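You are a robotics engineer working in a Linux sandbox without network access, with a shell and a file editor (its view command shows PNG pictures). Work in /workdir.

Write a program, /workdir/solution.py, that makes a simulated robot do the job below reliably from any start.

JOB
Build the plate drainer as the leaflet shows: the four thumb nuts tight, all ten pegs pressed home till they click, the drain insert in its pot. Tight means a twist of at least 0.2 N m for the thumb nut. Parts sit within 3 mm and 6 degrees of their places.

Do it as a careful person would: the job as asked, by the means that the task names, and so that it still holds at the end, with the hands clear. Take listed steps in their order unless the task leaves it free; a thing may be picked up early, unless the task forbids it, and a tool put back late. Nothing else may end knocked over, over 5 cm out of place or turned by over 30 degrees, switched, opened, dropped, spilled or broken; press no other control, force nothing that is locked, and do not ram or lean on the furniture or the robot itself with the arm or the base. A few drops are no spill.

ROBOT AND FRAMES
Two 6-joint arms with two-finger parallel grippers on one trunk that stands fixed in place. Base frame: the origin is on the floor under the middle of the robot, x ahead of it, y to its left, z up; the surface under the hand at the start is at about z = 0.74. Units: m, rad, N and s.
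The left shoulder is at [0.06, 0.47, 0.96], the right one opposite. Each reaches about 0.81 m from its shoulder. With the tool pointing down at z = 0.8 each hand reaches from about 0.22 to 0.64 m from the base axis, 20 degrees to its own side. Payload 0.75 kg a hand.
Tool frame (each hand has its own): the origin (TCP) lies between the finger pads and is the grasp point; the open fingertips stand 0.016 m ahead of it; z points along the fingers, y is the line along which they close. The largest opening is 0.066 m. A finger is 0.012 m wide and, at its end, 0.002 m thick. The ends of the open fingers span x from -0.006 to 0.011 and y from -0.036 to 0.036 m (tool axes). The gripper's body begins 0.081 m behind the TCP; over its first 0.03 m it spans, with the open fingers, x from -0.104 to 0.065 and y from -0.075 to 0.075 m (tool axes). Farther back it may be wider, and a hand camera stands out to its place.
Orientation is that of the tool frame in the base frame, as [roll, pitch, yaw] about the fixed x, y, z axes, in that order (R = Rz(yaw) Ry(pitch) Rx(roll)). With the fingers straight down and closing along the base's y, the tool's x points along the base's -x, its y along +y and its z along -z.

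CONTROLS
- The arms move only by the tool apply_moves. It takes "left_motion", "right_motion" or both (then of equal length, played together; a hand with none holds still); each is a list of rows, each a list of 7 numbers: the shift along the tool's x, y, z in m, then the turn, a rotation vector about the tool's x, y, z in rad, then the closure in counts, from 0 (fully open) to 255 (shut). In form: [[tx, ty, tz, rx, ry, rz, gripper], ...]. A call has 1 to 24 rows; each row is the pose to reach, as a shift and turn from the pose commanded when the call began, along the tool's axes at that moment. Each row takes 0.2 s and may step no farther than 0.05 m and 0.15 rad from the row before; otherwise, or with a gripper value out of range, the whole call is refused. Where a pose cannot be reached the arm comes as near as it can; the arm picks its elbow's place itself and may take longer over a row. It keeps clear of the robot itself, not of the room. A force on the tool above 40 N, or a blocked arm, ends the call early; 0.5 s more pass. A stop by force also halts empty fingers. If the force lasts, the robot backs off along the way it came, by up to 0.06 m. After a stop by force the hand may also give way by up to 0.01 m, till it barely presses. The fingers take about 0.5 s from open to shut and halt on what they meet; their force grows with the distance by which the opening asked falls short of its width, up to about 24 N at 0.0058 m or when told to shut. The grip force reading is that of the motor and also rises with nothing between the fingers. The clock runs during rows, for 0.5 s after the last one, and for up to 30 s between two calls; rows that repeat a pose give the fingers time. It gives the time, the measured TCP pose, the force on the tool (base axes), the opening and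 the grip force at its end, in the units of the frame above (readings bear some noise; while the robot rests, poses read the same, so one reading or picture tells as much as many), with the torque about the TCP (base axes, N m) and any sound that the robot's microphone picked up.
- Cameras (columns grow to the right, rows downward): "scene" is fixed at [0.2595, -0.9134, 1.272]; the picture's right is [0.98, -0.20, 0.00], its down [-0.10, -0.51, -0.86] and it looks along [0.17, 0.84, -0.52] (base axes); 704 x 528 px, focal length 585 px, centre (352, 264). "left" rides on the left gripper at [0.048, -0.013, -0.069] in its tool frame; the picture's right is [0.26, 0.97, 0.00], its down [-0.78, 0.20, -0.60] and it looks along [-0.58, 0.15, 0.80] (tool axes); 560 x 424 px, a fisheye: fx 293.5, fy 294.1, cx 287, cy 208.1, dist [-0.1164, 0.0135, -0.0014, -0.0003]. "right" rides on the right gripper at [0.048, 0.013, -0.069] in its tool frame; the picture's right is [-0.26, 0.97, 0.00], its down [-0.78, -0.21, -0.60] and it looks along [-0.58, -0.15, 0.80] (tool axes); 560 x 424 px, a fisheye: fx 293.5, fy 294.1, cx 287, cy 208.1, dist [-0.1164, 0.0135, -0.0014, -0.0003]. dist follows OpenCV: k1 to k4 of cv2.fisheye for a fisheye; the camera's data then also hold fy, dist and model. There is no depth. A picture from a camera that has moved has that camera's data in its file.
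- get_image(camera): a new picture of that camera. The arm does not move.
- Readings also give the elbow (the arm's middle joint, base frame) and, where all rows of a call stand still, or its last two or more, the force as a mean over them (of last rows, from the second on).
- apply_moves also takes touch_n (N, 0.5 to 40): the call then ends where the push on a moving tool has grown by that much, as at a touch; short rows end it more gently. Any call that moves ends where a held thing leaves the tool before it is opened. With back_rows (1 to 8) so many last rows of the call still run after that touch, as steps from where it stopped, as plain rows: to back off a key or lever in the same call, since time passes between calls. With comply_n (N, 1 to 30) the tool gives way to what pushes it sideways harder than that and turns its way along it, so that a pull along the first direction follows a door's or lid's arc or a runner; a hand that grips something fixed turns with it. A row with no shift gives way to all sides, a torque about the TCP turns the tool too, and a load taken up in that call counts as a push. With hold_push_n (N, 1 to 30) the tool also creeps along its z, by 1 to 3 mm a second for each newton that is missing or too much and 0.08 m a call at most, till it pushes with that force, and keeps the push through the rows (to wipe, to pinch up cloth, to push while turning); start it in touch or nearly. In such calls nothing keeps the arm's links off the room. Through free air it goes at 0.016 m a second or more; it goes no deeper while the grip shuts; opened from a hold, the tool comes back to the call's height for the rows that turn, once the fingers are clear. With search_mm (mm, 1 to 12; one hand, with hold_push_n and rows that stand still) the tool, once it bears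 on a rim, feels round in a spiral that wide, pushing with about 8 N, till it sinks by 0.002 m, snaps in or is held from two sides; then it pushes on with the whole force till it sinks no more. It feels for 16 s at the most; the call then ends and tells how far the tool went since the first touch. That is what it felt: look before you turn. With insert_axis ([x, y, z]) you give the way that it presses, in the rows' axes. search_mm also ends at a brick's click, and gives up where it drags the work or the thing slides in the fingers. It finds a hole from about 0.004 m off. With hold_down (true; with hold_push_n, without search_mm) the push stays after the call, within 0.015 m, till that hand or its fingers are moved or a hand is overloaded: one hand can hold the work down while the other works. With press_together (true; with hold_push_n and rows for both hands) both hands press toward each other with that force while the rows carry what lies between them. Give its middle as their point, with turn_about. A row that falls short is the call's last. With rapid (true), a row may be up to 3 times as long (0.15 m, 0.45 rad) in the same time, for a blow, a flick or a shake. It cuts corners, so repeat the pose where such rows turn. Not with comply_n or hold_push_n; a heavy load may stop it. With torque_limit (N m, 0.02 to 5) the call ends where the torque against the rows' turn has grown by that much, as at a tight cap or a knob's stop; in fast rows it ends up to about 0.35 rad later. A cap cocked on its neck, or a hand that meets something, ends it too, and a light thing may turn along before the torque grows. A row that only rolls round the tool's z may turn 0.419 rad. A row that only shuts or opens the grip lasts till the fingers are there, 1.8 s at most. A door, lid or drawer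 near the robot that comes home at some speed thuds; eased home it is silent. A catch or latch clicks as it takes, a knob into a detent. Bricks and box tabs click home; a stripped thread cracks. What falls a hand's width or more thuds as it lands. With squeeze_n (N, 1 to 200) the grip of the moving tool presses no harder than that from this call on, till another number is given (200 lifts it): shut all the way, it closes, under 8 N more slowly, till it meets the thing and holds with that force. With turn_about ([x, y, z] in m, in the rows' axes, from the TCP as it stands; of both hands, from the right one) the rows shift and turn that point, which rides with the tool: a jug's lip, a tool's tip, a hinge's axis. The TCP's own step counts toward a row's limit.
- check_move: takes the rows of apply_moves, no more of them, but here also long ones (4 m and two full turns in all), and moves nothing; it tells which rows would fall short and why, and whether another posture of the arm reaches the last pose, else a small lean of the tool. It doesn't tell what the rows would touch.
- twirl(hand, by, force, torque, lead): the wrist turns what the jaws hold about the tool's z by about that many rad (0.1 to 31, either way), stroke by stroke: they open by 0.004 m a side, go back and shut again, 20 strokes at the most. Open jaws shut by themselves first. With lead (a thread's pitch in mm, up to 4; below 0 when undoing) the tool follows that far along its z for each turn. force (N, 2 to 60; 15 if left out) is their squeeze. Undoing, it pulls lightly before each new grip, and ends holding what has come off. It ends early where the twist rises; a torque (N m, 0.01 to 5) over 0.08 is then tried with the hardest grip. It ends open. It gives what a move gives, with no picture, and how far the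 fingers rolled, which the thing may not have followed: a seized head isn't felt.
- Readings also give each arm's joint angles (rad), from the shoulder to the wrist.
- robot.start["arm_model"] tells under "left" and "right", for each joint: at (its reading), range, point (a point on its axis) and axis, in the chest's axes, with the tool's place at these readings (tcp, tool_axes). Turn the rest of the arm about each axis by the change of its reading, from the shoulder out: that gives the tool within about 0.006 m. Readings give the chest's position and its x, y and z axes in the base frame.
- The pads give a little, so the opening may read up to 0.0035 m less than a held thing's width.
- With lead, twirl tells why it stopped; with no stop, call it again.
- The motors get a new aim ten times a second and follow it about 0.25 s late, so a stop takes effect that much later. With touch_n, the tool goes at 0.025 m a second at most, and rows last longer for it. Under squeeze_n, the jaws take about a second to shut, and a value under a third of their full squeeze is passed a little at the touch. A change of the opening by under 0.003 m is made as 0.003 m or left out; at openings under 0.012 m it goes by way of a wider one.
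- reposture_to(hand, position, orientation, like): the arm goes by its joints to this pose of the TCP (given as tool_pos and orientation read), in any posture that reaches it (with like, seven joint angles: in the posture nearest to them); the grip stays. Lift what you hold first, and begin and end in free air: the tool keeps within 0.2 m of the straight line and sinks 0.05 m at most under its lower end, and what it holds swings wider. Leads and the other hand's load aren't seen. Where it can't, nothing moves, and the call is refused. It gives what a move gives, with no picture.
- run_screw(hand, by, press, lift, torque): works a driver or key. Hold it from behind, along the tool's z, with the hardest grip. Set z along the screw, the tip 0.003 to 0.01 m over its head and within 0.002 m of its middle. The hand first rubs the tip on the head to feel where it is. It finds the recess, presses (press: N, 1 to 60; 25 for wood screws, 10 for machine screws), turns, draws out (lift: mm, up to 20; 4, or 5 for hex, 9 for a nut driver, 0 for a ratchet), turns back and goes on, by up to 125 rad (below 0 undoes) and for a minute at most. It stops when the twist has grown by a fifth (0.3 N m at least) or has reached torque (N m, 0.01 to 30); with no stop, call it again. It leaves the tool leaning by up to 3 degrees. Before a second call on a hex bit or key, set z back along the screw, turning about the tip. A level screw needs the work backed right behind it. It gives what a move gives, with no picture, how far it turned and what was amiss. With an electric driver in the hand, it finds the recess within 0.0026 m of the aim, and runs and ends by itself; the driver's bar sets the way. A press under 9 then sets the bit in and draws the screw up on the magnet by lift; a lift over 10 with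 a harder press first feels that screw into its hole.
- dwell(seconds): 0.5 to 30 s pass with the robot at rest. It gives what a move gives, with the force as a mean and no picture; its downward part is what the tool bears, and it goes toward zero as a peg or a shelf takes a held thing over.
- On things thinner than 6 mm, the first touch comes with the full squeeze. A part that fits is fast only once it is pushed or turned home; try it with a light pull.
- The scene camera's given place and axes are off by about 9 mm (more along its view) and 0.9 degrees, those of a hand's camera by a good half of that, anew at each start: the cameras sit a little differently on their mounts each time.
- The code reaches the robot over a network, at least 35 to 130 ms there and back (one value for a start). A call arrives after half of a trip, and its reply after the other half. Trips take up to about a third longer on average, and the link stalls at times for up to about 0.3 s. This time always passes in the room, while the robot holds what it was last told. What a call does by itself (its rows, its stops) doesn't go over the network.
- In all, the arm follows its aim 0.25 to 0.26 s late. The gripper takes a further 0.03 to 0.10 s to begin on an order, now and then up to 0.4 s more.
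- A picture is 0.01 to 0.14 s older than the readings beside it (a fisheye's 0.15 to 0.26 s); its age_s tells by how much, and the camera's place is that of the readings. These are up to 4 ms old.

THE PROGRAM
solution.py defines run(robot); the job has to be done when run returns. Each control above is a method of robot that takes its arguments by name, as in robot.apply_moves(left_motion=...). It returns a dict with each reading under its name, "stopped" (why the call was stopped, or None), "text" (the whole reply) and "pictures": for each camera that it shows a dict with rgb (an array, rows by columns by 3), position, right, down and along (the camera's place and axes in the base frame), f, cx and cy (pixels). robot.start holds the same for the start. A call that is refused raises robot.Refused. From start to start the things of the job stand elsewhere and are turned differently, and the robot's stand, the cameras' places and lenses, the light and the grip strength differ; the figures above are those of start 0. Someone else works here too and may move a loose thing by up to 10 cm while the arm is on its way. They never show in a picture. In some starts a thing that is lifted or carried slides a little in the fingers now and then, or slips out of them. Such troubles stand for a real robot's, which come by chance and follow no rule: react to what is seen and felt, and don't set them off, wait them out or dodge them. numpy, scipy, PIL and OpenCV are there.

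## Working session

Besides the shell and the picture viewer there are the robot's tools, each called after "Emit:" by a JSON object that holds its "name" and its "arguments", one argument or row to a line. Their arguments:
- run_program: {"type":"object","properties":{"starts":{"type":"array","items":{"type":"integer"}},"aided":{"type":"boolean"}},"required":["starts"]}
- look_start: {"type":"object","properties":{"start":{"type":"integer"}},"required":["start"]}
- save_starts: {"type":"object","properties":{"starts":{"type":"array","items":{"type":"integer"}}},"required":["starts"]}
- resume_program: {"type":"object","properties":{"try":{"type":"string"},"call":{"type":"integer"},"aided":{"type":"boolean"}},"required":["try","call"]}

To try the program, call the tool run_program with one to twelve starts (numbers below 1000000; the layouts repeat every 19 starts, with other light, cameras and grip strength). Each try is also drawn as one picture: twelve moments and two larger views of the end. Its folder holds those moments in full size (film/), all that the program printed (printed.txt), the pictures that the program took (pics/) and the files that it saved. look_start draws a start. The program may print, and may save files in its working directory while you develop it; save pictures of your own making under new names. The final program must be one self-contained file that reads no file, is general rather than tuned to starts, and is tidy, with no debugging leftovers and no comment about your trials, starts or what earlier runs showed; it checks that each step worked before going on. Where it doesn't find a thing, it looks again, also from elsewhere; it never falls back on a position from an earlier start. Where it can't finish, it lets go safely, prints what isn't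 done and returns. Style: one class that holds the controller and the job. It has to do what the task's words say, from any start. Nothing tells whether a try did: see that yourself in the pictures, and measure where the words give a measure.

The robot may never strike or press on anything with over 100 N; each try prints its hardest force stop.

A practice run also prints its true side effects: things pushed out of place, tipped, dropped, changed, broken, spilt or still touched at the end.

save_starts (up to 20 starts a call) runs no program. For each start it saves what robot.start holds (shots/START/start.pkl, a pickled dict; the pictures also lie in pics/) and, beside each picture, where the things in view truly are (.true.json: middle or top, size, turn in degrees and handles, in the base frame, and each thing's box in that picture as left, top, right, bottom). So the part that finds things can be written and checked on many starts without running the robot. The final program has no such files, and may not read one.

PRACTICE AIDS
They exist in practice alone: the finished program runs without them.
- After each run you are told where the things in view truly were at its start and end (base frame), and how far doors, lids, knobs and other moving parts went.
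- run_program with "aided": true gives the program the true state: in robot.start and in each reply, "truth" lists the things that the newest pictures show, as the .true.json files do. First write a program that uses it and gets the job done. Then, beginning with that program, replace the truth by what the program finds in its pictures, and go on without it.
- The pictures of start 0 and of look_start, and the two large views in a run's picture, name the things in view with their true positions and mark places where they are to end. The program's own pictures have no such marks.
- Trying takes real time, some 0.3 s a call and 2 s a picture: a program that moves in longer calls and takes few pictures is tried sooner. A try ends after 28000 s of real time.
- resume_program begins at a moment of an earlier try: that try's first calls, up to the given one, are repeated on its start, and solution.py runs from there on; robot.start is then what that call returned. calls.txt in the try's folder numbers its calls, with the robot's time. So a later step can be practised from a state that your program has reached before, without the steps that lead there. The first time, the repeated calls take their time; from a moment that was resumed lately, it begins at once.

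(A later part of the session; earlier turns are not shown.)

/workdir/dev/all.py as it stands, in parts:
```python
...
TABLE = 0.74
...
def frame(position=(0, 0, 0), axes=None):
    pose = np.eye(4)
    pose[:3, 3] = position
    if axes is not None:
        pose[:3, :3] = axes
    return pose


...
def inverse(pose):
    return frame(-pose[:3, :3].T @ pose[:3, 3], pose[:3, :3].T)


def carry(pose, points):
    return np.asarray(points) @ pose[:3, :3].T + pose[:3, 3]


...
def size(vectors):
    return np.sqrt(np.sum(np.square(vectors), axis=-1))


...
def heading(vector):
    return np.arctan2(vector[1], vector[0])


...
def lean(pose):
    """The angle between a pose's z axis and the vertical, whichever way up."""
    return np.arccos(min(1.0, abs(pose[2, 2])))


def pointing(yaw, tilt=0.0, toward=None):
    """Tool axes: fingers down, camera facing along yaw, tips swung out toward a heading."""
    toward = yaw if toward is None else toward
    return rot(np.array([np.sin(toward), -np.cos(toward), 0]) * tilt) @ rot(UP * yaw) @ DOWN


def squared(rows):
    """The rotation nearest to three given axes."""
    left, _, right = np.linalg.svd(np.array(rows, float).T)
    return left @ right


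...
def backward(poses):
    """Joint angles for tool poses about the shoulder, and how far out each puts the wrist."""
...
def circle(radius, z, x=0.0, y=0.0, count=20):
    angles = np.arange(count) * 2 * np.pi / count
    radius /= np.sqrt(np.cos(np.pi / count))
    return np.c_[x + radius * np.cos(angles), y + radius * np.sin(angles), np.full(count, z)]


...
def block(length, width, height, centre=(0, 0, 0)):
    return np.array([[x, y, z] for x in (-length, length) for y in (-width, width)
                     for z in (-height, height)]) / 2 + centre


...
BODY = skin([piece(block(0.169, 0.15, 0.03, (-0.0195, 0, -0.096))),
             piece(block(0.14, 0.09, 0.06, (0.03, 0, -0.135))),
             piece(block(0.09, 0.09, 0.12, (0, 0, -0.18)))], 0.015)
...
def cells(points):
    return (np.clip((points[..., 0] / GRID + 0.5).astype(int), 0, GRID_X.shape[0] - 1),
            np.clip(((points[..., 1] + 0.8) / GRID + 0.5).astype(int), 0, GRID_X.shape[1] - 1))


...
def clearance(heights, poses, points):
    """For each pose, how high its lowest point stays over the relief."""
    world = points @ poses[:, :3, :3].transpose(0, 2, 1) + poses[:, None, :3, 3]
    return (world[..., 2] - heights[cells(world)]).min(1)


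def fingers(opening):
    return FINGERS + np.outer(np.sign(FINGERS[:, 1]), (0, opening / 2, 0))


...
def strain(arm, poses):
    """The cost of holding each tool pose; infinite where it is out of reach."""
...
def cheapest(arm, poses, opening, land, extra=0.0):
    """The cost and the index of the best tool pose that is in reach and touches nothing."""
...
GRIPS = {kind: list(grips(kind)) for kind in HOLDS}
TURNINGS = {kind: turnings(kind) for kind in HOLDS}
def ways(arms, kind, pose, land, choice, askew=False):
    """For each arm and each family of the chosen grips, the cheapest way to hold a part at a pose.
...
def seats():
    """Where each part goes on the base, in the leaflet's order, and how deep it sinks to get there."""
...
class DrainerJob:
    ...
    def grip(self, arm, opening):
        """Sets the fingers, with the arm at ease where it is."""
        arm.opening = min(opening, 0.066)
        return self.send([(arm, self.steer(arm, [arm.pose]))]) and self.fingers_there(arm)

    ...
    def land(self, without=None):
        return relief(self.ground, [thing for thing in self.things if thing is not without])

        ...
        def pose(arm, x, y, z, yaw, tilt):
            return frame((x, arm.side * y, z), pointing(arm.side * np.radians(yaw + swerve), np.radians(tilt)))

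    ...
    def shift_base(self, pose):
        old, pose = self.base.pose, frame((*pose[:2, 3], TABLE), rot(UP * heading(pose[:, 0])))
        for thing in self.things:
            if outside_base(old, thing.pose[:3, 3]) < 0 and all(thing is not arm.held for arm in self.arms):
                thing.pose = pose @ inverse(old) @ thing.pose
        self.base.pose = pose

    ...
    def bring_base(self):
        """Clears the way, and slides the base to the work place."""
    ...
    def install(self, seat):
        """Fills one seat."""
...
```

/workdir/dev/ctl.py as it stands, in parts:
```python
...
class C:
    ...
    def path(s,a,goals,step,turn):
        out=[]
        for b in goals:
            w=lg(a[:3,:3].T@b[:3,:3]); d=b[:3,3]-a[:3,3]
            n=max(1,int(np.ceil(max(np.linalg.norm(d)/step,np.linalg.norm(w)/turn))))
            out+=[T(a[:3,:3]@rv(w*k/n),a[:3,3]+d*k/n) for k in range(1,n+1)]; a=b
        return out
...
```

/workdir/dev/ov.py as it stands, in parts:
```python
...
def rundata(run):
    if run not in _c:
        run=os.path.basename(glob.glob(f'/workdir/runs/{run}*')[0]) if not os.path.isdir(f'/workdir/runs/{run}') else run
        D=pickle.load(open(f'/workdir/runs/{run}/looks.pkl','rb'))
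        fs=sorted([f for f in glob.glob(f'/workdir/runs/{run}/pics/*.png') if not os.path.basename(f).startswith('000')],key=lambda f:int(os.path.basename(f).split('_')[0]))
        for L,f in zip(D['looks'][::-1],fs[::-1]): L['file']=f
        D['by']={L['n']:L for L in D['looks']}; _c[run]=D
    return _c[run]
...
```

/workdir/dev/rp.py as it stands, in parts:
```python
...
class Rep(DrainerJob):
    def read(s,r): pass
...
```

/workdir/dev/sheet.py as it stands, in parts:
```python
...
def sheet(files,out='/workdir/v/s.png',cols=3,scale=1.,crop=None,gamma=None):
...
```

```bash
cd /workdir; cat > dev/t2.py <<'EOF'
exec(open('/workdir/dev/rp.py').read())
for run in sys.argv[1:]:
    D=rundata(run); last=None; o=''
    seat={}
    import re
    for l in open(glob.glob('runs/'+run+'*')[0]+'/log.txt'):
        if l.startswith('CHECKPOINT'): ck=int(l.split()[1])
        if l.startswith('> install'): seat[ck]=l[10:].strip()
    for L in D['looks']:
        if 'things' not in L: continue
        p=[t[1] for t in L['things'] if t[0]=='base'][0]; v=np.r_[p[:2,3]*1000,np.degrees(heading(p[:,0]))]
        while seat and min(seat)<L['n']: o+='\n[%s] '%seat.pop(min(seat))
        if last is None or size(v[:2]-last[:2])>2.5 or abs(v[2]-last[2])>1: o+='#%d(%.0f,%.0f,%.1f) '%(L['n'],*v); last=v
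    print(run,o)
EOF
./py dev/t2.py 039_start38 039_start41 039_start42; cat v/t1.txt
```

```text
039_start38 #44(521,-40,-96.4) #70(380,-16,-90.0) 
[right bearer] #73(383,-15,-90.3) 
[left bearer] 
[far rail] 
[near rail] 
[far right nut] #179(380,-18,-87.9) #185(382,-17,-90.0) #191(379,-19,-88.0) #198(381,-18,-89.6) #211(379,-19,-88.0) 
[near right nut] #224(380,-18,-90.9) #246(377,-16,-88.4) #252(380,-18,-91.0) #264(375,-16,-88.6) #277(375,-19,-90.4) 
[far left nut] #293(376,-22,-91.8) #336(375,-19,-92.0) #349(378,-17,-92.1) #361(381,-16,-91.8) #367(380,-14,-92.8) 
[near left nut] #424(381,-11,-93.8) #436(384,-10,-93.2) #449(386,-7,-94.6) #455(389,-6,-94.5) #472(388,-4,-96.2) 
[peg 1 of the far row] 
[peg 2 of the far row] 
[peg 3 of the far row] 
[peg 4 of the far row] 
[peg 5 of the far row] 
[peg 1 of the near row] 
[peg 2 of the near row] 
[peg 3 of the near row] 
[peg 4 of the near row] 
[peg 5 of the near row] 
[pot] 
[insert] 
039_start41 #44(497,74,-86.2) #110(380,20,-90.0) 
[right bearer] 
[left bearer] 
[far rail] 
[near rail] 
[far right nut] #257(377,17,-88.8) #271(376,20,-90.7) #277(372,19,-89.5) #290(371,22,-92.3) #301(367,20,-90.8) 
[near right nut] #304(367,21,-94.4) #325(364,24,-91.7) #331(362,25,-92.9) #343(361,24,-96.0) #350(358,27,-94.3) #370(357,25,-97.3) 
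[far left nut] #403(355,26,-98.3) #445(356,26,-97.1) #451(362,28,-96.0) #457(365,27,-95.2) #469(363,30,-96.9) #476(367,29,-95.2) 
[near left nut] #491(359,33,-98.6) #545(366,34,-95.0) #551(367,38,-95.6) #557(362,40,-97.9) #563(367,43,-97.1) #569(369,46,-96.7) #576(372,49,-96.7) #586(361,49,-101.0) #620(361,51,-98.3) 
[peg 1 of the far row] #625(357,51,-99.5) 
[peg 2 of the far row] 
[peg 3 of the far row] 
[peg 4 of the far row] 
[peg 5 of the far row] 
[peg 1 of the near row] 
[peg 2 of the near row] 
[peg 3 of the near row] 
039_start42 #44(541,-0,-93.1) #107(380,-16,-90.0) 
[right bearer] #111(383,-14,-90.5) 
[left bearer] 
[far rail] 
[near rail] 
[far right nut] #205(382,-17,-90.3) #211(380,-20,-89.0) #217(381,-19,-91.0) #223(379,-20,-89.4) #243(380,-21,-91.4) #263(378,-22,-90.2) 
[near right nut] #265(379,-22,-92.1) #283(377,-18,-91.5) #290(378,-19,-93.3) #321(380,-16,-93.2) 
018_start19(0) 6+8 7+8 7+8 base [521. -40.] cal 8s stock 15s 
018_start20(1) 8+9 8+9 8+9 base [481. -12.] cal 9s stock 17s 
018_start21(2) 6+8 7+8 7+8 base [530. -52.] cal 7s stock 23s board!!1
018_start22(3) 8+8 8+8 8+8 base [498.  76.] cal 7s stock 14s 
018_start23(4) 6+8 6+8 6+8 base [542.  -1.] cal 7s stock 16s board!!1
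018_start24(5) 6+8 6+8 6+8 base [520. -61.] cal 7s stock 23s 
018_start25(6) 7+8 7+8 7+8 base [523. -14.] cal 7s stock 20s 
018_start26(7) 7+8 7+8 7+8 base [536. -26.] cal 9s stock 21s 
018_start27(8) 6+7 6+8 6+8 base [531. -52.] cal 8s stock 15s 
018_start28(9) 7+8 6+9 7+9 base [508.  11.] cal 8s stock 31s 
019_start29(10) 7+7 7+8 7+8 base [521.   1.] cal 7s stock 9s 
019_start30(11) 7+8 7+8 7+8 base [568.   4.] cal 7s stock 10s 
019_start31(12) 7+7 7+8 7+8 base [536.  44.] cal 7s stock 10s 
019_start33(14) 6+5 7+7 7+7 base [586.  62.] cal 7s stock 8s 
019_start34(15) 6+8 6+8 6+8 base [535. -45.] cal 8s stock 11s 
019_start35(16) 6+7 7+9 7+9 base [515. -50.] cal 8s stock 12s 
019_start36(17) 5+6 7+7 7+7 base [512.  51.] cal 7s stock 19s 
019_start37(18) 6+8 7+8 7+8 base [542. -40.] cal 8s stock 12s 
039_start38(0) 7+8 7+8 7+8 base [521. -40.] cal 6s stock 10s 
039_start40(2) 2+8 7+8 7+8 base [531. -52.] cal 6s stock 27s 
039_start41(3) 8+7 8+7 8+7 base [497.  74.] cal 7s stock 16s 
```

```bash
cd /workdir; cat dev/off.py; cat dev/load.py; cat dev/plot.py; sed -n 1,200p shots/0/*scene.true.json 2>/dev/null | head -c 1500; ls shots shots/0 shots/0/pics
```

```text
"""offline planner test with a teleporting world"""
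import sys,glob,pickle,time
sys.path.insert(0,'/workdir/dev')
exec(open('/workdir/dev/load.py').read())
LOG=[]
np.set_printoptions(precision=3,suppress=True,linewidth=200)
import multiprocessing as mp
def desc(arm,tool):
    q,s=backward(inverse(arm.root)@tool); return '%s s%.3f t%d'%(arm.name[0].upper(),s[0],np.degrees(lean(tool)))
class Off(DrainerJob):
    def read(s,r): pass
    def pick(s,thing,way):
        s.out.append('  pick %s %s l%d %s a%.2f c%.1f'%(thing.kind,thing.pose[:2,3],np.degrees(lean(thing.pose)),desc(way.arm,thing.pose@way.tool),way.grip.family[1],way.cost)); a=way.arm; a.held,a.hold,a.in_hand=thing,way.grip,way.held; s.n+=1; return True
    def put_down(s,arm,rel,rest):
        s.out[-1]+=' -> put %s l%d/%d %s'%(rest[:3,3],np.degrees(lean(rel)),np.degrees(lean(rest)),desc(arm,rel@inverse(arm.in_hand))); arm.held.pose=rest; arm.held=None
    def fit_in(s,arm,seat,ends):
        goal=s.base.pose@seat.pose; tools=goal@TURNINGS[seat.kind]@inverse(arm.in_hand); c,i=cheapest(arm,tools,arm.hold.width+.008,s.land(arm.held))
        s.out[-1]+=' => %s %s c%.1f'%(seat.name,desc(arm,tools[i]),c); arm.held.pose=goal; arm.held.seat=seat; arm.held=None; return True
    def find_again(s,t): raise LookupError('no plan for %s at %s'%(t.kind,t.pose[:3,3]))
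    def cross(s,*a): raise StopIteration
    def drag(s,goal,holds):
        try: DrainerJob.drag(s,goal,holds)
        except StopIteration: pass
        s.out.append('  drag %s -> %s'%(s.base.pose[:2,3],goal[:2,3])); s.shift_base(goal)
def job(run):
    global discover,table_bounds
    cv2.setNumThreads(1); t0=time.time(); K=pickle.load(open(f'/workdir/dev/cache/K{run}.pkl','rb'))
    j=Off(Record(start=None)); j.out=[]; j.n=0; j.base=K[0]; j.base.seat=None
    K=[k for k in K if k.kind!='board' or abs(k.pose[1,3])>.15]
    discover=lambda kind,*a:[k for k in K if k.kind==kind]; table_bounds=lambda *a:pickle.load(open(f'/workdir/dev/cache/T{run}.pkl','rb'))
    j.take_stock([]); err=''
    try:
        j.bring_base()
        while j.open_seats: j.install(j.open_seats[0]); j.open_seats.pop(0)
    except LookupError as e: err=' FAIL '+str(e)
    open(f'/workdir/v/off{run[9:]}.txt','w').write('\n'.join(j.out)+'\n')
    return '%s(%d) picks %d %ds%s'%(run[9:],int(run[9:])%19,j.n,time.time()-t0,err)
if __name__=='__main__':
    R=sorted(p.split('/K')[-1][:-4] for p in glob.glob('/workdir/dev/cache/K*.pkl')); R=[r for r in R if len(sys.argv)<2 or r[9:] in sys.argv[1:]]
    with mp.Pool(2) as p:
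        for o in p.imap(job,R): print(o,flush=True)
import glob as _g
_src=''.join(open(f).read() for f in sorted(_g.glob('/workdir/src/*.py'))); open('/workdir/dev/all.py','w').write(_src)
exec(compile(_src,'/workdir/dev/all.py','exec'))
LOG=[]
import cv2,numpy as np
def scatter(pts,title='',W=520,H=420,ylim=None):
    """pts: (x,y,colour,radius)"""
    im=np.full((H,W,3),255,np.uint8); x=np.array([p[0] for p in pts]); y=np.array([p[1] for p in pts])
    x0,x1=x.min(),x.max()+1e-9; y0,y1=ylim or (np.percentile(y,.3)-2,np.percentile(y,99.7)+2)
    X=lambda v:int(45+(v-x0)/(x1-x0)*(W-55)); Y=lambda v:int(H-25-(v-y0)/(y1-y0)*(H-45))
    st=10**np.floor(np.log10((y1-y0)/3)); st*=5 if (y1-y0)/st>16 else 1
    for v in np.arange(np.ceil(y0/st)*st,y1,st): cv2.line(im,(45,Y(v)),(W,Y(v)),(220,220,220)); cv2.putText(im,'%g'%round(v,4),(2,Y(v)+4),0,.4,(0,0,0))
    for v in np.linspace(x0,x1,6): cv2.putText(im,'%.2f'%v,(X(v)-20,H-6),0,.4,(0,0,0))
    for a,b,c,r in pts: cv2.circle(im,(X(a),Y(b)),r,c,1)
    cv2.putText(im,title,(50,14),0,.5,(0,0,0)); return im
def grid(ims,c,f='/workdir/v/s.png'):
    ims=ims+[np.zeros_like(ims[0])]*(-len(ims)%c); cv2.imwrite(f,np.vstack([np.hstack(ims[i:i+c]) for i in range(0,len(ims),c)]))
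shots:
0
1
10
11
12
13
14
15
16
17
18
2
3
4
5
6
7
8
9

shots/0:
pics
start.pkl

shots/0/pics:
000_left.json
000_left.png
000_left.true.json
000_right.json
000_right.png
000_right.true.json
000_scene.json
000_scene.png
000_scene.true.json
```

View /workdir/start0/pics/000_scene.png

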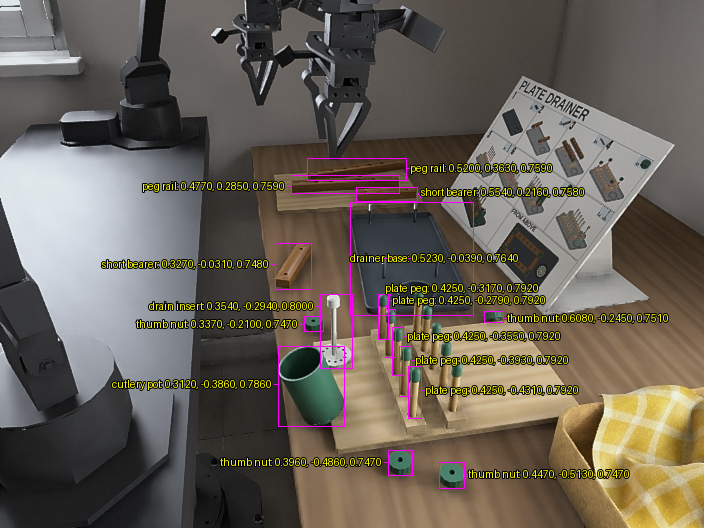

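```bash
cd /workdir; cat > dev/off.py <<'EOF'
"""offline planner test with a teleporting world: ./py dev/off.py [starts]"""
import sys,glob,pickle,time
sys.path.insert(0,'/workdir/dev')
exec(open('/workdir/dev/load.py').read())
np.set_printoptions(precision=3,suppress=True,linewidth=200)
import multiprocessing as mp
def desc(arm,tool):
    q,s=backward(inverse(arm.root)@tool); return '%s s%.3f t%d'%(arm.name[0].upper(),s[0],np.degrees(lean(tool)))
class Off(DrainerJob):
    def read(s,r): pass
    def pick(s,thing,way):
        s.out.append('  pick %s %s l%d %s a%.2f c%.1f'%(thing.kind,thing.pose[:3,3],np.degrees(lean(thing.pose)),desc(way.arm,thing.pose@way.tool),way.grip.family[1],way.cost)); a=way.arm; a.held,a.hold,a.in_hand=thing,way.grip,way.held; s.n+=1; s.worst=max(s.worst,way.cost)
    def put_down(s,arm,rel,rest):
        s.out[-1]+=' -> put %s l%d/%d %s'%(rest[:3,3],np.degrees(lean(rel)),np.degrees(lean(rest)),desc(arm,rel@inverse(arm.in_hand))); arm.held.pose=rest; arm.held=None
    def fit_in(s,arm,seat,ends):
        goal=s.base.pose@seat.pose; tools=goal@TURNINGS[seat.kind]@inverse(arm.in_hand); c,i=cheapest(arm,tools,arm.hold.width+.002,s.land(arm.held))
        s.out[-1]+=' => %s %s c%.1f'%(seat.name,desc(arm,tools[i]),c); arm.held.pose=goal; arm.held=None
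    def screw(s,*a): return True
    press=check=screw
    def search(s,kind,p): raise LookupError('no plan for %s at %s'%(kind,p))
    def drag(s,goal,holds): s.out.append('  drag %s -> %s'%(s.base.pose[:2,3],goal[:2,3])); s.shift_base(goal)
def load(n,cls=Off):
    j=cls.__new__(cls); fresh=cls(Record(start=None)); vars(j).update(vars(fresh)); vars(j).update(pickle.load(open(f'/workdir/dev/cache/J{n}.pkl','rb'))); j.open_seats=seats(); j.out=[]; j.n=0; j.worst=0
    for a in j.arms: a.pose=frame((0.29,a.side*0.42,1.02),pointing(0))
    return j
def job(n):
    cv2.setNumThreads(1); t0=time.time(); j=load(n); err=''
    try:
        j.bring_base()
        while j.open_seats: j.install(j.open_seats[0]); j.open_seats.pop(0)
    except LookupError as e: err=' FAIL '+str(e)
    open(f'/workdir/v/off{n}.txt','w').write('\n'.join(j.out)+'\n')
    return '%s(%d) base y%d picks %d worst %.1f %ds%s'%(n,n%19,j.base.pose[1,3]*1000,j.n,j.worst,time.time()-t0,err)
ALL=sorted(int(p.split('/J')[-1][:-4]) for p in glob.glob('/workdir/dev/cache/J*.pkl'))
if __name__=='__main__':
    R=[n for n in ALL if len(sys.argv)<2 or str(n) in sys.argv[1:]]
    with mp.Pool(2) as p:
        for o in p.imap(job,R): print(o,flush=True)
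EOF
time ./py dev/off.py
```

```text
19(0) base y-15 picks 23 worst 4.1 3s
20(1) base y-15 picks 10 worst 3.0 2s FAIL no plan for nut at [ 0.277 -0.344  0.75 ]
21(2) base y-15 picks 25 worst 4.8 4s
22(3) base y22 picks 26 worst 7.1 5s
23(4) base y-15 picks 26 worst 3.2 5s
24(5) base y-29 picks 25 worst 5.1 4s
25(6) base y-15 picks 24 worst 6.0 4s
26(7) base y-15 picks 23 worst 3.4 4s
27(8) base y-31 picks 8 worst 3.4 2s FAIL no plan for nut at [ 0.522 -0.494  0.748]
28(9) base y-15 picks 24 worst 3.6 3s
29(10) base y-15 picks 23 worst 4.3 3s
30(11) base y-15 picks 11 worst 3.3 2s FAIL no plan for nut at [ 0.703 -0.326  0.752]
31(12) base y20 picks 24 worst 6.9 3s
33(14) base y62 picks 3 worst 1.7 2s FAIL no plan for nut at [ 0.687 -0.144  0.747]
34(15) base y-15 picks 25 worst 3.8 4s
35(16) base y-15 picks 9 worst 3.0 2s FAIL no plan for nut at [ 0.499 -0.475  0.747]
36(17) base y20 picks 8 worst 5.2 2s FAIL no plan for nut at [ 0.51  -0.404  0.746]
37(18) base y-21 picks 24 worst 3.0 4s
38(0) base y-15 picks 23 worst 3.4 3s
40(2) base y-31 picks 24 worst 6.7 3s
41(3) base y22 picks 26 worst 7.1 5s
42(4) base y-15 picks 5 worst 0.4 2s FAIL no plan for bearer at [ 0.38  -0.016  0.74 ]
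real	0m41.091s
user	1m19.572s
sys	0m0.550s
```

```bash
cd /workdir; for n in 20 27 30 33 35 36 42; do echo "== $n"; cat v/off$n.txt | cut -c1-170; done; ./py - <<'EOF'
import cv2,numpy as np,sys
sys.path.insert(0,'dev')
from sheet import sheet
ims=[cv2.imread(f'shots/{n}/pics/000_scene.png')[150:,200:,::-1] for n in (1,8,11,14,16,17)]
sheet([np.ascontiguousarray(i) for i in ims],'v/s.png',3,1.2)
EOF
```

```text
== 20
  pick pot [ 0.341 -0.159  0.779] l0 R s0.427 t0 a0.00 c1.5 -> put [ 0.384 -0.512  0.78 ] l0/0 R s0.331 t0
  pick bearer [0.304 0.088 0.747] l0 R s0.554 t15 a0.26 c1.1 -> put [ 0.524 -0.296  0.757] l0/0 R s0.536 t14
  drag [ 0.481 -0.012] -> [ 0.38  -0.016]
  pick bearer [ 0.524 -0.296  0.757] l0 R s0.498 t0 a0.00 c0.1 => right bearer R s0.506 t0 c0.0
  pick bearer [0.356 0.238 0.756] l0 L s0.381 t0 a0.00 c3.0 => left bearer L s0.473 t0 c0.0
  pick rail [0.477 0.459 0.755] l2 L s0.448 t12 a-0.26 c0.6 => far rail L s0.541 t14 c0.2
  pick rail [0.438 0.315 0.758] l0 L s0.412 t0 a0.00 c0.0 => near rail L s0.530 t0 c0.0
  pick nut [ 0.521 -0.359  0.756] l0 R s0.475 t0 a0.00 c0.0 => far right nut R s0.535 t0 c0.0
  pick nut [ 0.519 -0.223  0.756] l0 R s0.522 t0 a0.00 c0.0 => near right nut R s0.478 t0 c0.0
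  pick nut [ 0.602 -0.111  0.747] l0 R s0.551 t29 a-0.52 c0.7 -> put [0.336 0.096 0.787] l0/0 R s0.532 t29
  pick nut [0.336 0.096 0.787] l0 L s0.467 t0 a0.00 c0.0 => far left nut L s0.504 t0 c0.0
== 27
  pick bearer [0.336 0.043 0.746] l0 R s0.570 t14 a-0.26 c2.2 -> put [ 0.556 -0.344  0.758] l0/0 R s0.539 t14
  pick nut [ 0.389 -0.198  0.748] l0 R s0.427 t0 a0.00 c0.0 -> put [ 0.36  -0.352  0.757] l0/0 R s0.323 t0
  drag [ 0.531 -0.052] -> [ 0.38  -0.032]
  pick bearer [ 0.556 -0.344  0.758] l0 R s0.514 t0 a0.00 c0.1 => right bearer R s0.494 t0 c0.0
  pick bearer [0.604 0.294 0.758] l0 L s0.526 t14 a-0.26 c3.4 => left bearer L s0.450 t14 c0.2
  pick rail [0.488 0.244 0.759] l0 L s0.440 t15 a-0.26 c1.0 => far rail L s0.552 t14 c0.5
  pick rail [0.472 0.374 0.75 ] l0 L s0.421 t7 a0.00 c2.1 => near rail L s0.544 t0 c0.2
  pick nut [ 0.552 -0.408  0.757] l0 R s0.497 t0 a0.00 c0.0 => far right nut R s0.523 t0 c0.0
  pick nut [ 0.36  -0.352  0.757] l0 R s0.323 t0 a0.00 c0.0 => near right nut R s0.465 t0 c0.0
== 30
  pick bearer [0.409 0.12  0.748] l0 R s0.565 t42 a-0.75 c2.1 -> put [ 0.38  -0.492  0.748] l0/0 R s0.353 t42
  pick pot [ 0.391 -0.132  0.779] l0 R s0.478 t0 a0.00 c0.0 -> put [ 0.5   -0.516  0.78 ] l0/0 R s0.445 t0
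  pick nut [ 0.343 -0.021  0.747] l0 R s0.531 t0 a0.00 c0.0 -> put [ 0.4   -0.24   0.756] l0/0 R s0.411 t0
  drag [0.568 0.004] -> [ 0.417 -0.016]
  pick bearer [ 0.38  -0.492  0.748] l0 R s0.324 t14 a-0.26 c0.6 => right bearer R s0.495 t14 c0.2
  pick bearer [0.594 0.273 0.759] l0 L s0.524 t14 a-0.26 c3.3 => left bearer L s0.460 t14 c0.2
  pick rail [0.436 0.449 0.757] l0 L s0.456 t14 a0.26 c1.6 => far rail L s0.543 t14 c0.4
  pick rail [0.507 0.332 0.758] l0 L s0.423 t14 a-0.26 c0.5 => near rail L s0.506 t14 c0.1
  pick nut [ 0.4   -0.24   0.756] l0 R s0.411 t0 a0.00 c1.1 => far right nut R s0.560 t0 c0.7
  pick nut [ 0.354 -0.214  0.747] l0 R s0.390 t0 a0.00 c1.6 => near right nut R s0.499 t0 c0.0
  pick nut [ 0.642 -0.226  0.756] l0 R s0.582 t14 a-0.26 c2.3 -> put [0.372 0.04  0.787] l0/0 R s0.548 t14
  pick nut [0.372 0.04  0.787] l0 L s0.532 t0 a0.00 c0.0 => far left nut L s0.530 t0 c0.0
== 33
  pick bearer [0.422 0.117 0.748] l0 L s0.510 t0 a0.00 c0.0 -> put [0.46  0.564 0.748] l0/0 L s0.414 t0
  pick nut [ 0.438 -0.127  0.747] l0 R s0.463 t14 a-0.26 c0.1 -> put [ 0.504 -0.436  0.747] l0/0 R s0.431 t14
  pick pot [ 0.593 -0.184  0.79 ] l0 R s0.566 t30 a-0.52 c1.7 -> put [ 0.424 -0.46   0.78 ] l0/0 R s0.374 t29
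== 35
  pick bearer [0.387 0.067 0.749] l0 R s0.553 t29 a-0.52 c1.0 -> put [ 0.352 -0.544  0.748] l0/0 R s0.350 t29
  pick nut [ 0.324 -0.076  0.747] l0 R s0.474 t0 a0.00 c0.0 -> put [ 0.364 -0.324  0.756] l0/0 R s0.337 t0
  pick pot [ 0.364 -0.226  0.779] l0 R s0.455 t29 a-0.52 c0.7 -> put [ 0.448 -0.552  0.78 ] l0/0 R s0.386 t29
  drag [ 0.515 -0.05 ] -> [ 0.38  -0.016]
  pick bearer [ 0.352 -0.544  0.748] l0 R s0.302 t0 a0.00 c0.4 => right bearer R s0.506 t0 c0.0
  pick bearer [0.51  0.412 0.748] l0 L s0.458 t0 a0.00 c3.0 => left bearer L s0.474 t0 c0.0
  pick rail [0.476 0.271 0.759] l0 L s0.415 t15 a-0.26 c0.6 => far rail L s0.541 t14 c0.3
  pick rail [0.482 0.336 0.759] l0 L s0.449 t0 a0.00 c0.0 => near rail L s0.531 t0 c0.0
  pick nut [ 0.554 -0.339  0.756] l0 R s0.511 t0 a0.00 c0.0 => far right nut R s0.534 t0 c0.0
  pick nut [ 0.364 -0.324  0.756] l0 R s0.337 t0 a0.00 c0.0 => near right nut R s0.478 t0 c0.0
== 36
  pick bearer [0.368 0.129 0.748] l0 L s0.460 t0 a0.00 c0.0 -> put [0.404 0.568 0.748] l0/0 L s0.362 t0
  pick nut [ 0.303 -0.112  0.747] l0 R s0.432 t0 a0.00 c0.0 -> put [ 0.552 -0.268  0.756] l0/0 R s0.531 t0
  drag [0.512 0.051] -> [0.38 0.02]
  pick bearer [0.404 0.568 0.748] l0 L s0.464 t29 a0.52 c2.5 => right bearer L s0.558 t29 c1.2
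  pick bearer [0.52  0.397 0.757] l0 L s0.470 t0 a0.00 c5.2 => left bearer L s0.447 t0 c0.0
  pick rail [0.508 0.494 0.748] l0 L s0.453 t0 a0.00 c0.6 => far rail L s0.547 t0 c0.4
  pick rail [0.479 0.354 0.756] l0 L s0.439 t0 a0.00 c0.0 => near rail L s0.499 t0 c0.0
  pick nut [ 0.42  -0.429  0.746] l0 R s0.362 t0 a0.00 c1.1 => far right nut R s0.560 t0 c0.7
  pick nut [ 0.552 -0.268  0.756] l0 R s0.531 t0 a0.00 c0.0 => near right nut R s0.506 t0 c0.0
== 42
  pick nut [ 0.364 -0.176  0.747] l0 R s0.437 t14 a-0.26 c0.3 -> put [ 0.364 -0.268  0.757] l0/0 R s0.371 t14
  pick nut [ 0.407 -0.181  0.747] l0 R s0.475 t14 a-0.26 c0.3 -> put [ 0.552 -0.296  0.756] l0/0 R s0.520 t14
  pick bearer [0.356 0.162 0.747] l0 L s0.430 t0 a0.00 c0.0 -> put [0.416 0.5   0.748] l0/0 L s0.362 t0
  drag [ 0.541 -0.   ] -> [ 0.38  -0.016]
  pick bearer [0.416 0.5   0.748] l0 L s0.362 t0 a0.00 c0.0 -> put [0.36  0.024 0.754] l0/0 L s0.535 t0
  pick bearer [0.36  0.024 0.754] l0 R s0.535 t14 a-0.26 c0.4 => right bearer R s0.473 t14 c0.2
```

View /workdir/v/s.png

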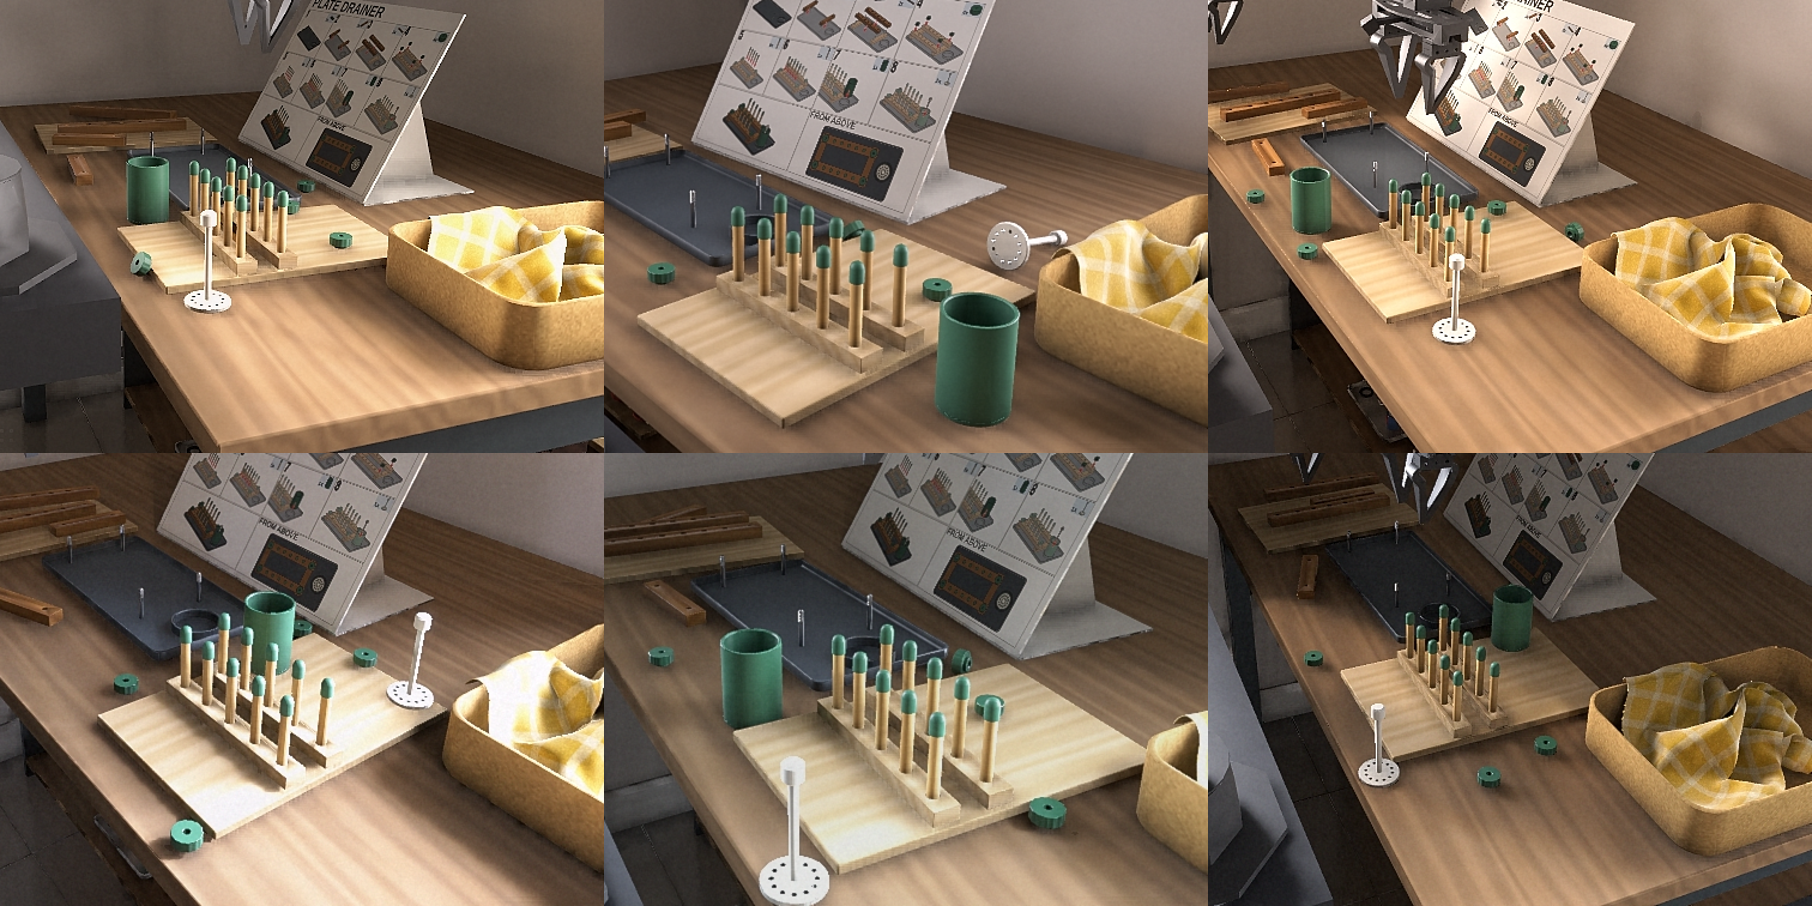

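```bash
cd /workdir; tail -2 v/t1.txt; cat > dev/t3.py <<'EOF'
src=open('/workdir/dev/off.py').read().split("if __name__")[0]; exec(src)
from sheet import sheet
def pic(j,marks=()):
    h=j.land().heights; im=cv2.applyColorMap((np.clip((h-TABLE)/.16,0,1)**.5*255).astype(np.uint8),cv2.COLORMAP_VIRIDIS)[...,::-1].copy()
    im=cv2.resize(im,None,fx=2,fy=2,interpolation=cv2.INTER_NEAREST)
    for p in marks: i,k=cells(p); cv2.circle(im,(2*int(k),2*int(i)),22,(255,0,0),1)
    return np.ascontiguousarray(im[180:860,100:1000][::-1,::-1])
if __name__=='__main__':
  ims=[]
  for n in map(int,sys.argv[1:]):
    j=load(n)
    try:
        j.bring_base()
        while j.open_seats: j.install(j.open_seats[0]); j.open_seats.pop(0)
    except LookupError as e: print(n,e)
    land=j.land(); bad=[]
    for t in j.things:
        if t.kind in('nut','pot','insert') and not t.seat:
            w=ways(j.arms,t.kind,t.pose,land,lambda a:GRIPS[t.kind],True)
            print('  ',t.kind,t.pose[:3,3],'axis',t.pose[:3,2],[(x.arm.name[0],x.grip.family[1],round(x.cost,1)) for x in w[:4]])
            if not w:
                bad.append(t.pose[:3,3]); arm=j.arms[1]; r=[]
                for g in GRIPS[t.kind]:
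                    P=t.pose@TURNINGS[t.kind]@g.tool; s=strain(arm,P); b=clearance(land.wide,P,BODY); f=clearance(land.tight,P,fingers(g.opening))
                    r+=[(min(x-.008,y-.0015),g.family[1],c,x,y) for c,x,y in zip(s,b,f) if c<np.inf]
                print('      reachable',len(r),'best',np.array(sorted(r)[::-1][:3]).tolist() and np.round(sorted(r)[::-1][:3],4).tolist())
    ims.append(pic(j,bad)); cv2.putText(ims[-1],str(n),(5,30),0,1,(255,255,255),2)
  sheet(ims,'v/s.png',3,.66)
EOF
./py dev/t3.py 20 27 30 33 35 36
```

```text
039_start41(3) 8+7 8+7 8+7 base [497.  74.] cal 7s stock 16s 
039_start42(4) 7+9 7+9 7+9 base [541.  -0.] cal 6s stock 25s bearer!!1
20 no plan for nut at [ 0.277 -0.344  0.75 ]
   pot [ 0.384 -0.512  0.78 ] axis [-0.  0.  1.] [('r', 0, np.float64(0.1)), ('r', -0.52, np.float64(1.2)), ('r', -0.26, np.float64(1.8)), ('r', 0.26, np.float64(2.0))]
   insert [ 0.319 -0.441  0.79 ] axis [-0.002  0.006  1.   ] [('r', 0, np.float64(0.0)), ('r', -0.26, np.float64(0.2)), ('r', 0.26, np.float64(0.4)), ('r', -0.52, np.float64(0.7))]
27 no plan for nut at [ 0.522 -0.494  0.748]
   pot [ 0.453 -0.527  0.78 ] axis [0.    0.002 1.   ] [('r', -0.26, np.float64(1.7)), ('r', 0, np.float64(1.7)), ('r', 0.26, np.float64(2.1)), ('r', -0.52, np.float64(2.2))]
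   nut [ 0.6   -0.25   0.751] axis [0.022 0.727 0.686] [('r', -0.8, np.float64(1.4)), ('r', 0.8, np.float64(1.6)), ('r', -1.1, np.float64(3.0)), ('r', 1.1, np.float64(3.2))]
   insert [ 0.721 -0.398  0.757] axis [ 0.984 -0.016 -0.178] []
      reachable 0 best []
30 no plan for nut at [ 0.703 -0.326  0.752]
   pot [ 0.5   -0.516  0.78 ] axis [-0.  0.  1.] [('r', -0.52, np.float64(0.7)), ('r', -0.75, np.float64(1.2)), ('r', 0, np.float64(1.6)), ('r', -0.26, np.float64(1.6))]
   insert [ 0.443 -0.45   0.793] axis [0.    0.006 1.   ] [('r', 0, np.float64(0.0)), ('r', -0.26, np.float64(0.1)), ('r', 0.26, np.float64(0.4)), ('r', -0.52, np.float64(0.6))]
33 no plan for nut at [ 0.687 -0.144  0.747]
   pot [ 0.424 -0.46   0.78 ] axis [-0. -0.  1.] [('r', 0, np.float64(0.0)), ('r', -0.26, np.float64(0.2)), ('r', -0.52, np.float64(0.7)), ('r', 0.52, np.float64(0.7))]
   nut [ 0.36  -0.349  0.747] axis [-0. -0.  1.] [('r', 0, np.float64(0.2)), ('r', -0.26, np.float64(1.6)), ('r', 0.26, np.float64(2.7)), ('r', -0.52, np.float64(3.1))]
   nut [ 0.504 -0.436  0.747] axis [0. 0. 1.] [('r', 0, np.float64(1.6)), ('r', 0.26, np.float64(2.7))]
   nut [ 0.686 -0.249  0.758] axis [-0.  0.  1.] []
      reachable 70 best [[-0.0275, -0.52, 1.3642, -0.0195, 0.0044], [-0.0279, -0.52, 1.6707, -0.0199, 0.0043], [-0.0279, -0.52, 1.6707, -0.0199, 0.0043]]
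   insert [ 0.676 -0.323  0.803] axis [0.001 0.002 1.   ] [('r', -0.52, np.float64(0.4)), ('r', 0.52, np.float64(1.0)), ('r', -0.75, np.float64(1.1)), ('r', 0.26, np.float64(3.1))]
35 no plan for nut at [ 0.499 -0.475  0.747]
   pot [ 0.448 -0.552  0.78 ] axis [ 0. -0.  1.] [('r', -0.52, np.float64(0.8)), ('r', 0, np.float64(1.6)), ('r', -0.26, np.float64(1.7)), ('r', 0.26, np.float64(2.0))]
   nut [ 0.593 -0.242  0.753] axis [ 0.625 -0.781  0.015] []
      reachable 16 best [[-0.0119, 1.1, 1.4968, -0.0039, -0.0032], [-0.0119, 1.1, 1.4968, -0.0039, -0.009], [-0.0139, -1.1, 1.5604, -0.0059, 0.0004]]
   insert [ 0.295 -0.447  0.793] axis [-0.006  0.007  1.   ] [('r', 0, np.float64(0.0)), ('r', -0.26, np.float64(0.2)), ('r', 0.26, np.float64(0.4)), ('r', -0.52, np.float64(0.7))]
36 no plan for nut at [ 0.51  -0.404  0.746]
   pot [ 0.582 -0.18   0.789] axis [ 0.    -0.006  1.   ] [('r', -0.52, np.float64(0.6)), ('r', -0.75, np.float64(1.4)), ('r', -0.26, np.float64(2.0)), ('r', 0.26, np.float64(2.3))]
   nut [ 0.636 -0.075  0.747] axis [-0.  0.  1.] []
      reachable 24 best [[-0.0667, -0.8, 2.5279, -0.0587, 0.0031], [-0.0667, -0.8, 2.5279, -0.0587, 0.0031], [-0.0684, -0.8, 2.599, -0.0604, 0.0014]]
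   insert [ 0.305 -0.367  0.791] axis [ 0.001 -0.001  1.   ] [('r', 0, np.float64(0.0)), ('r', -0.26, np.float64(0.2)), ('r', 0.26, np.float64(0.4)), ('r', -0.52, np.float64(0.6))]
```

View /workdir/v/s.png

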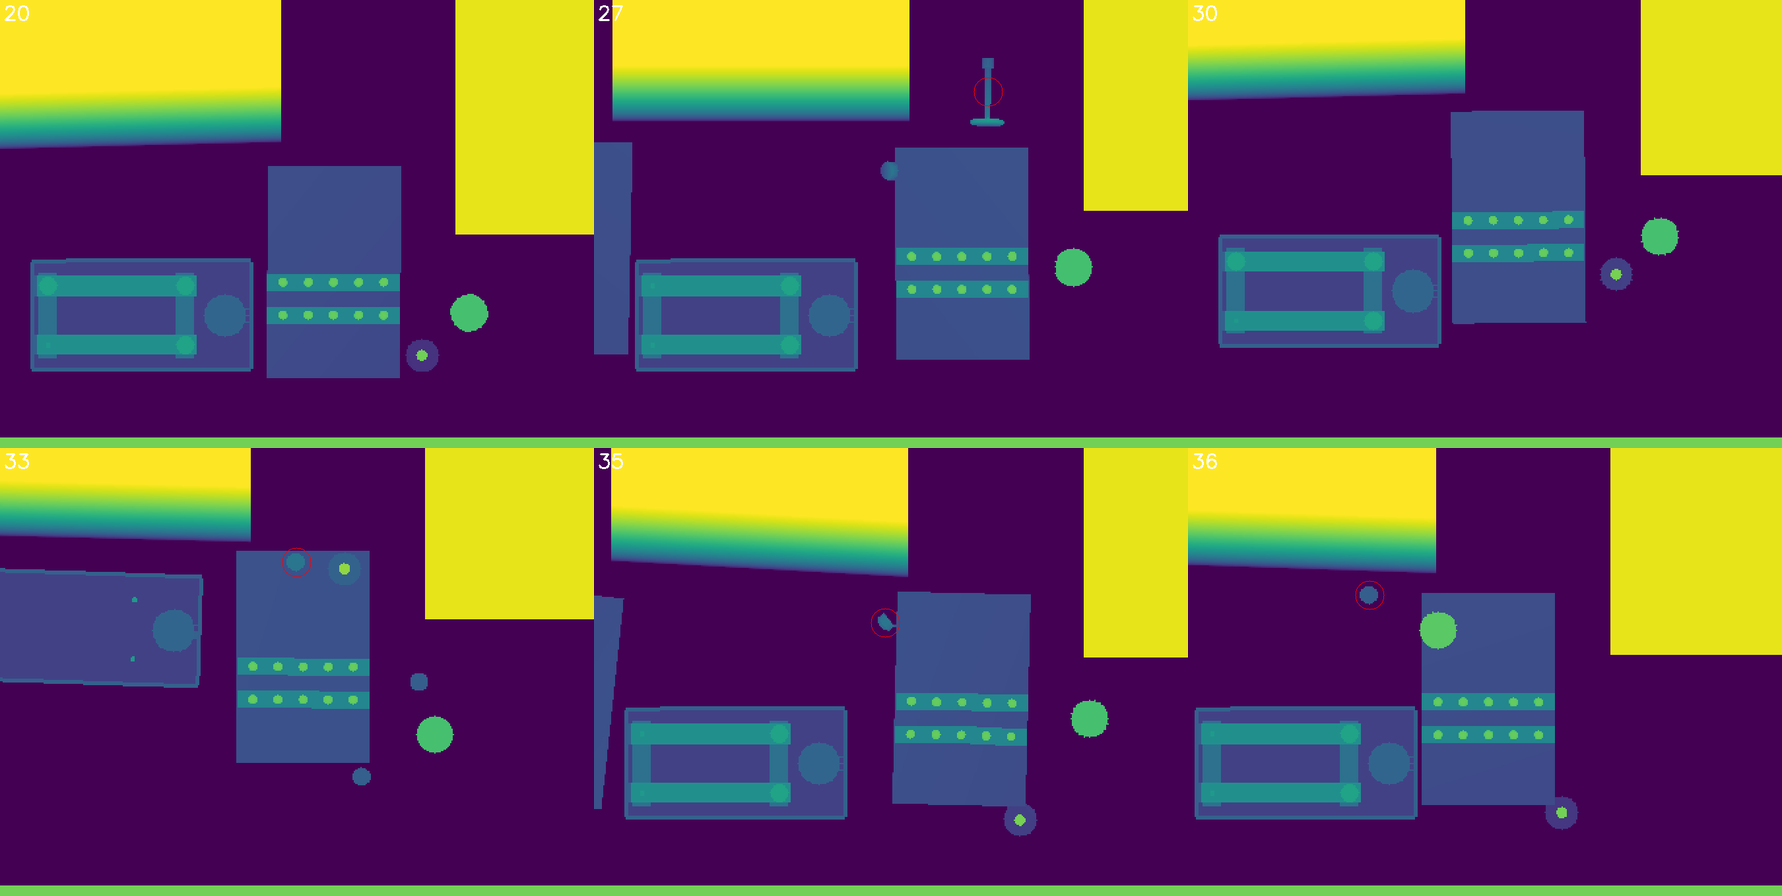

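```bash
cd /workdir; cat > dev/t4.py <<'EOF'
exec(open('/workdir/dev/rp.py').read())
boxes=[block(0.169, 0.15, 0.03, (-0.0195, 0, -0.096)),block(0.14, 0.09, 0.06, (0.03, 0, -0.135)),block(0.09, 0.09, 0.12, (0, 0, -0.18))]
def draw(im,proj,pose):
    for b,col in zip(boxes,((255,0,0),(0,255,0),(0,128,255))):
        for i in range(8):
            for k in (1,2,4):
                if not i&k:
                    P=proj(carry(pose,np.linspace(b[i],b[i|k],12))); cv2.polylines(im,[np.round(P).astype(np.int32)],False,col,1)
ims=[]
for n in (0,3,7):
    s=pickle.load(open(f'shots/{n}/start.pkl','rb')); c=s['pictures']['scene']; z=3
    im=cv2.resize((255*(c['rgb']/255)**.5).astype(np.uint8),None,fx=z,fy=z,interpolation=cv2.INTER_CUBIC)
    C=frame(c['position'],squared([c[k] for k in('right','down','along')]))
    def proj(P): p=carry(inverse(C),P); return (p[:,:2]/p[:,2:]*c['f']+[c['cx'],c['cy']])*z
    T=frame(s['right_tool_pos'],Rotation.from_euler('xyz',s['right_orientation']).as_matrix()); draw(im,proj,T)
    u=proj(T[None,:3,3])[0].astype(int); ims.append(np.ascontiguousarray(im[0:560,max(u[0]-330,0):max(u[0]-330,0)+660]))
fs=sorted(glob.glob('runs/039_start38/film/*')); print(fs)
for f in (fs[1],fs[4],fs[8]): ims.append(cv2.resize((255*(cv2.imread(f)[...,::-1]/255)**.55).astype(np.uint8),(660,560)))
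sheet(ims,'v/s.png',3,.95)
EOF
./py dev/t4.py
```

```text
['runs/039_start38/film/00_0s.png', 'runs/039_start38/film/01_68s.png', 'runs/039_start38/film/02_123s.png', 'runs/039_start38/film/03_193s.png', 'runs/039_start38/film/04_306s.png', 'runs/039_start38/film/05_469s.png', 'runs/039_start38/film/06_650s.png', 'runs/039_start38/film/07_846s.png', 'runs/039_start38/film/08_1043s.png', 'runs/039_start38/film/09_1288s.png', 'runs/039_start38/film/10_1586s.png', 'runs/039_start38/film/11_1860s.png']
```

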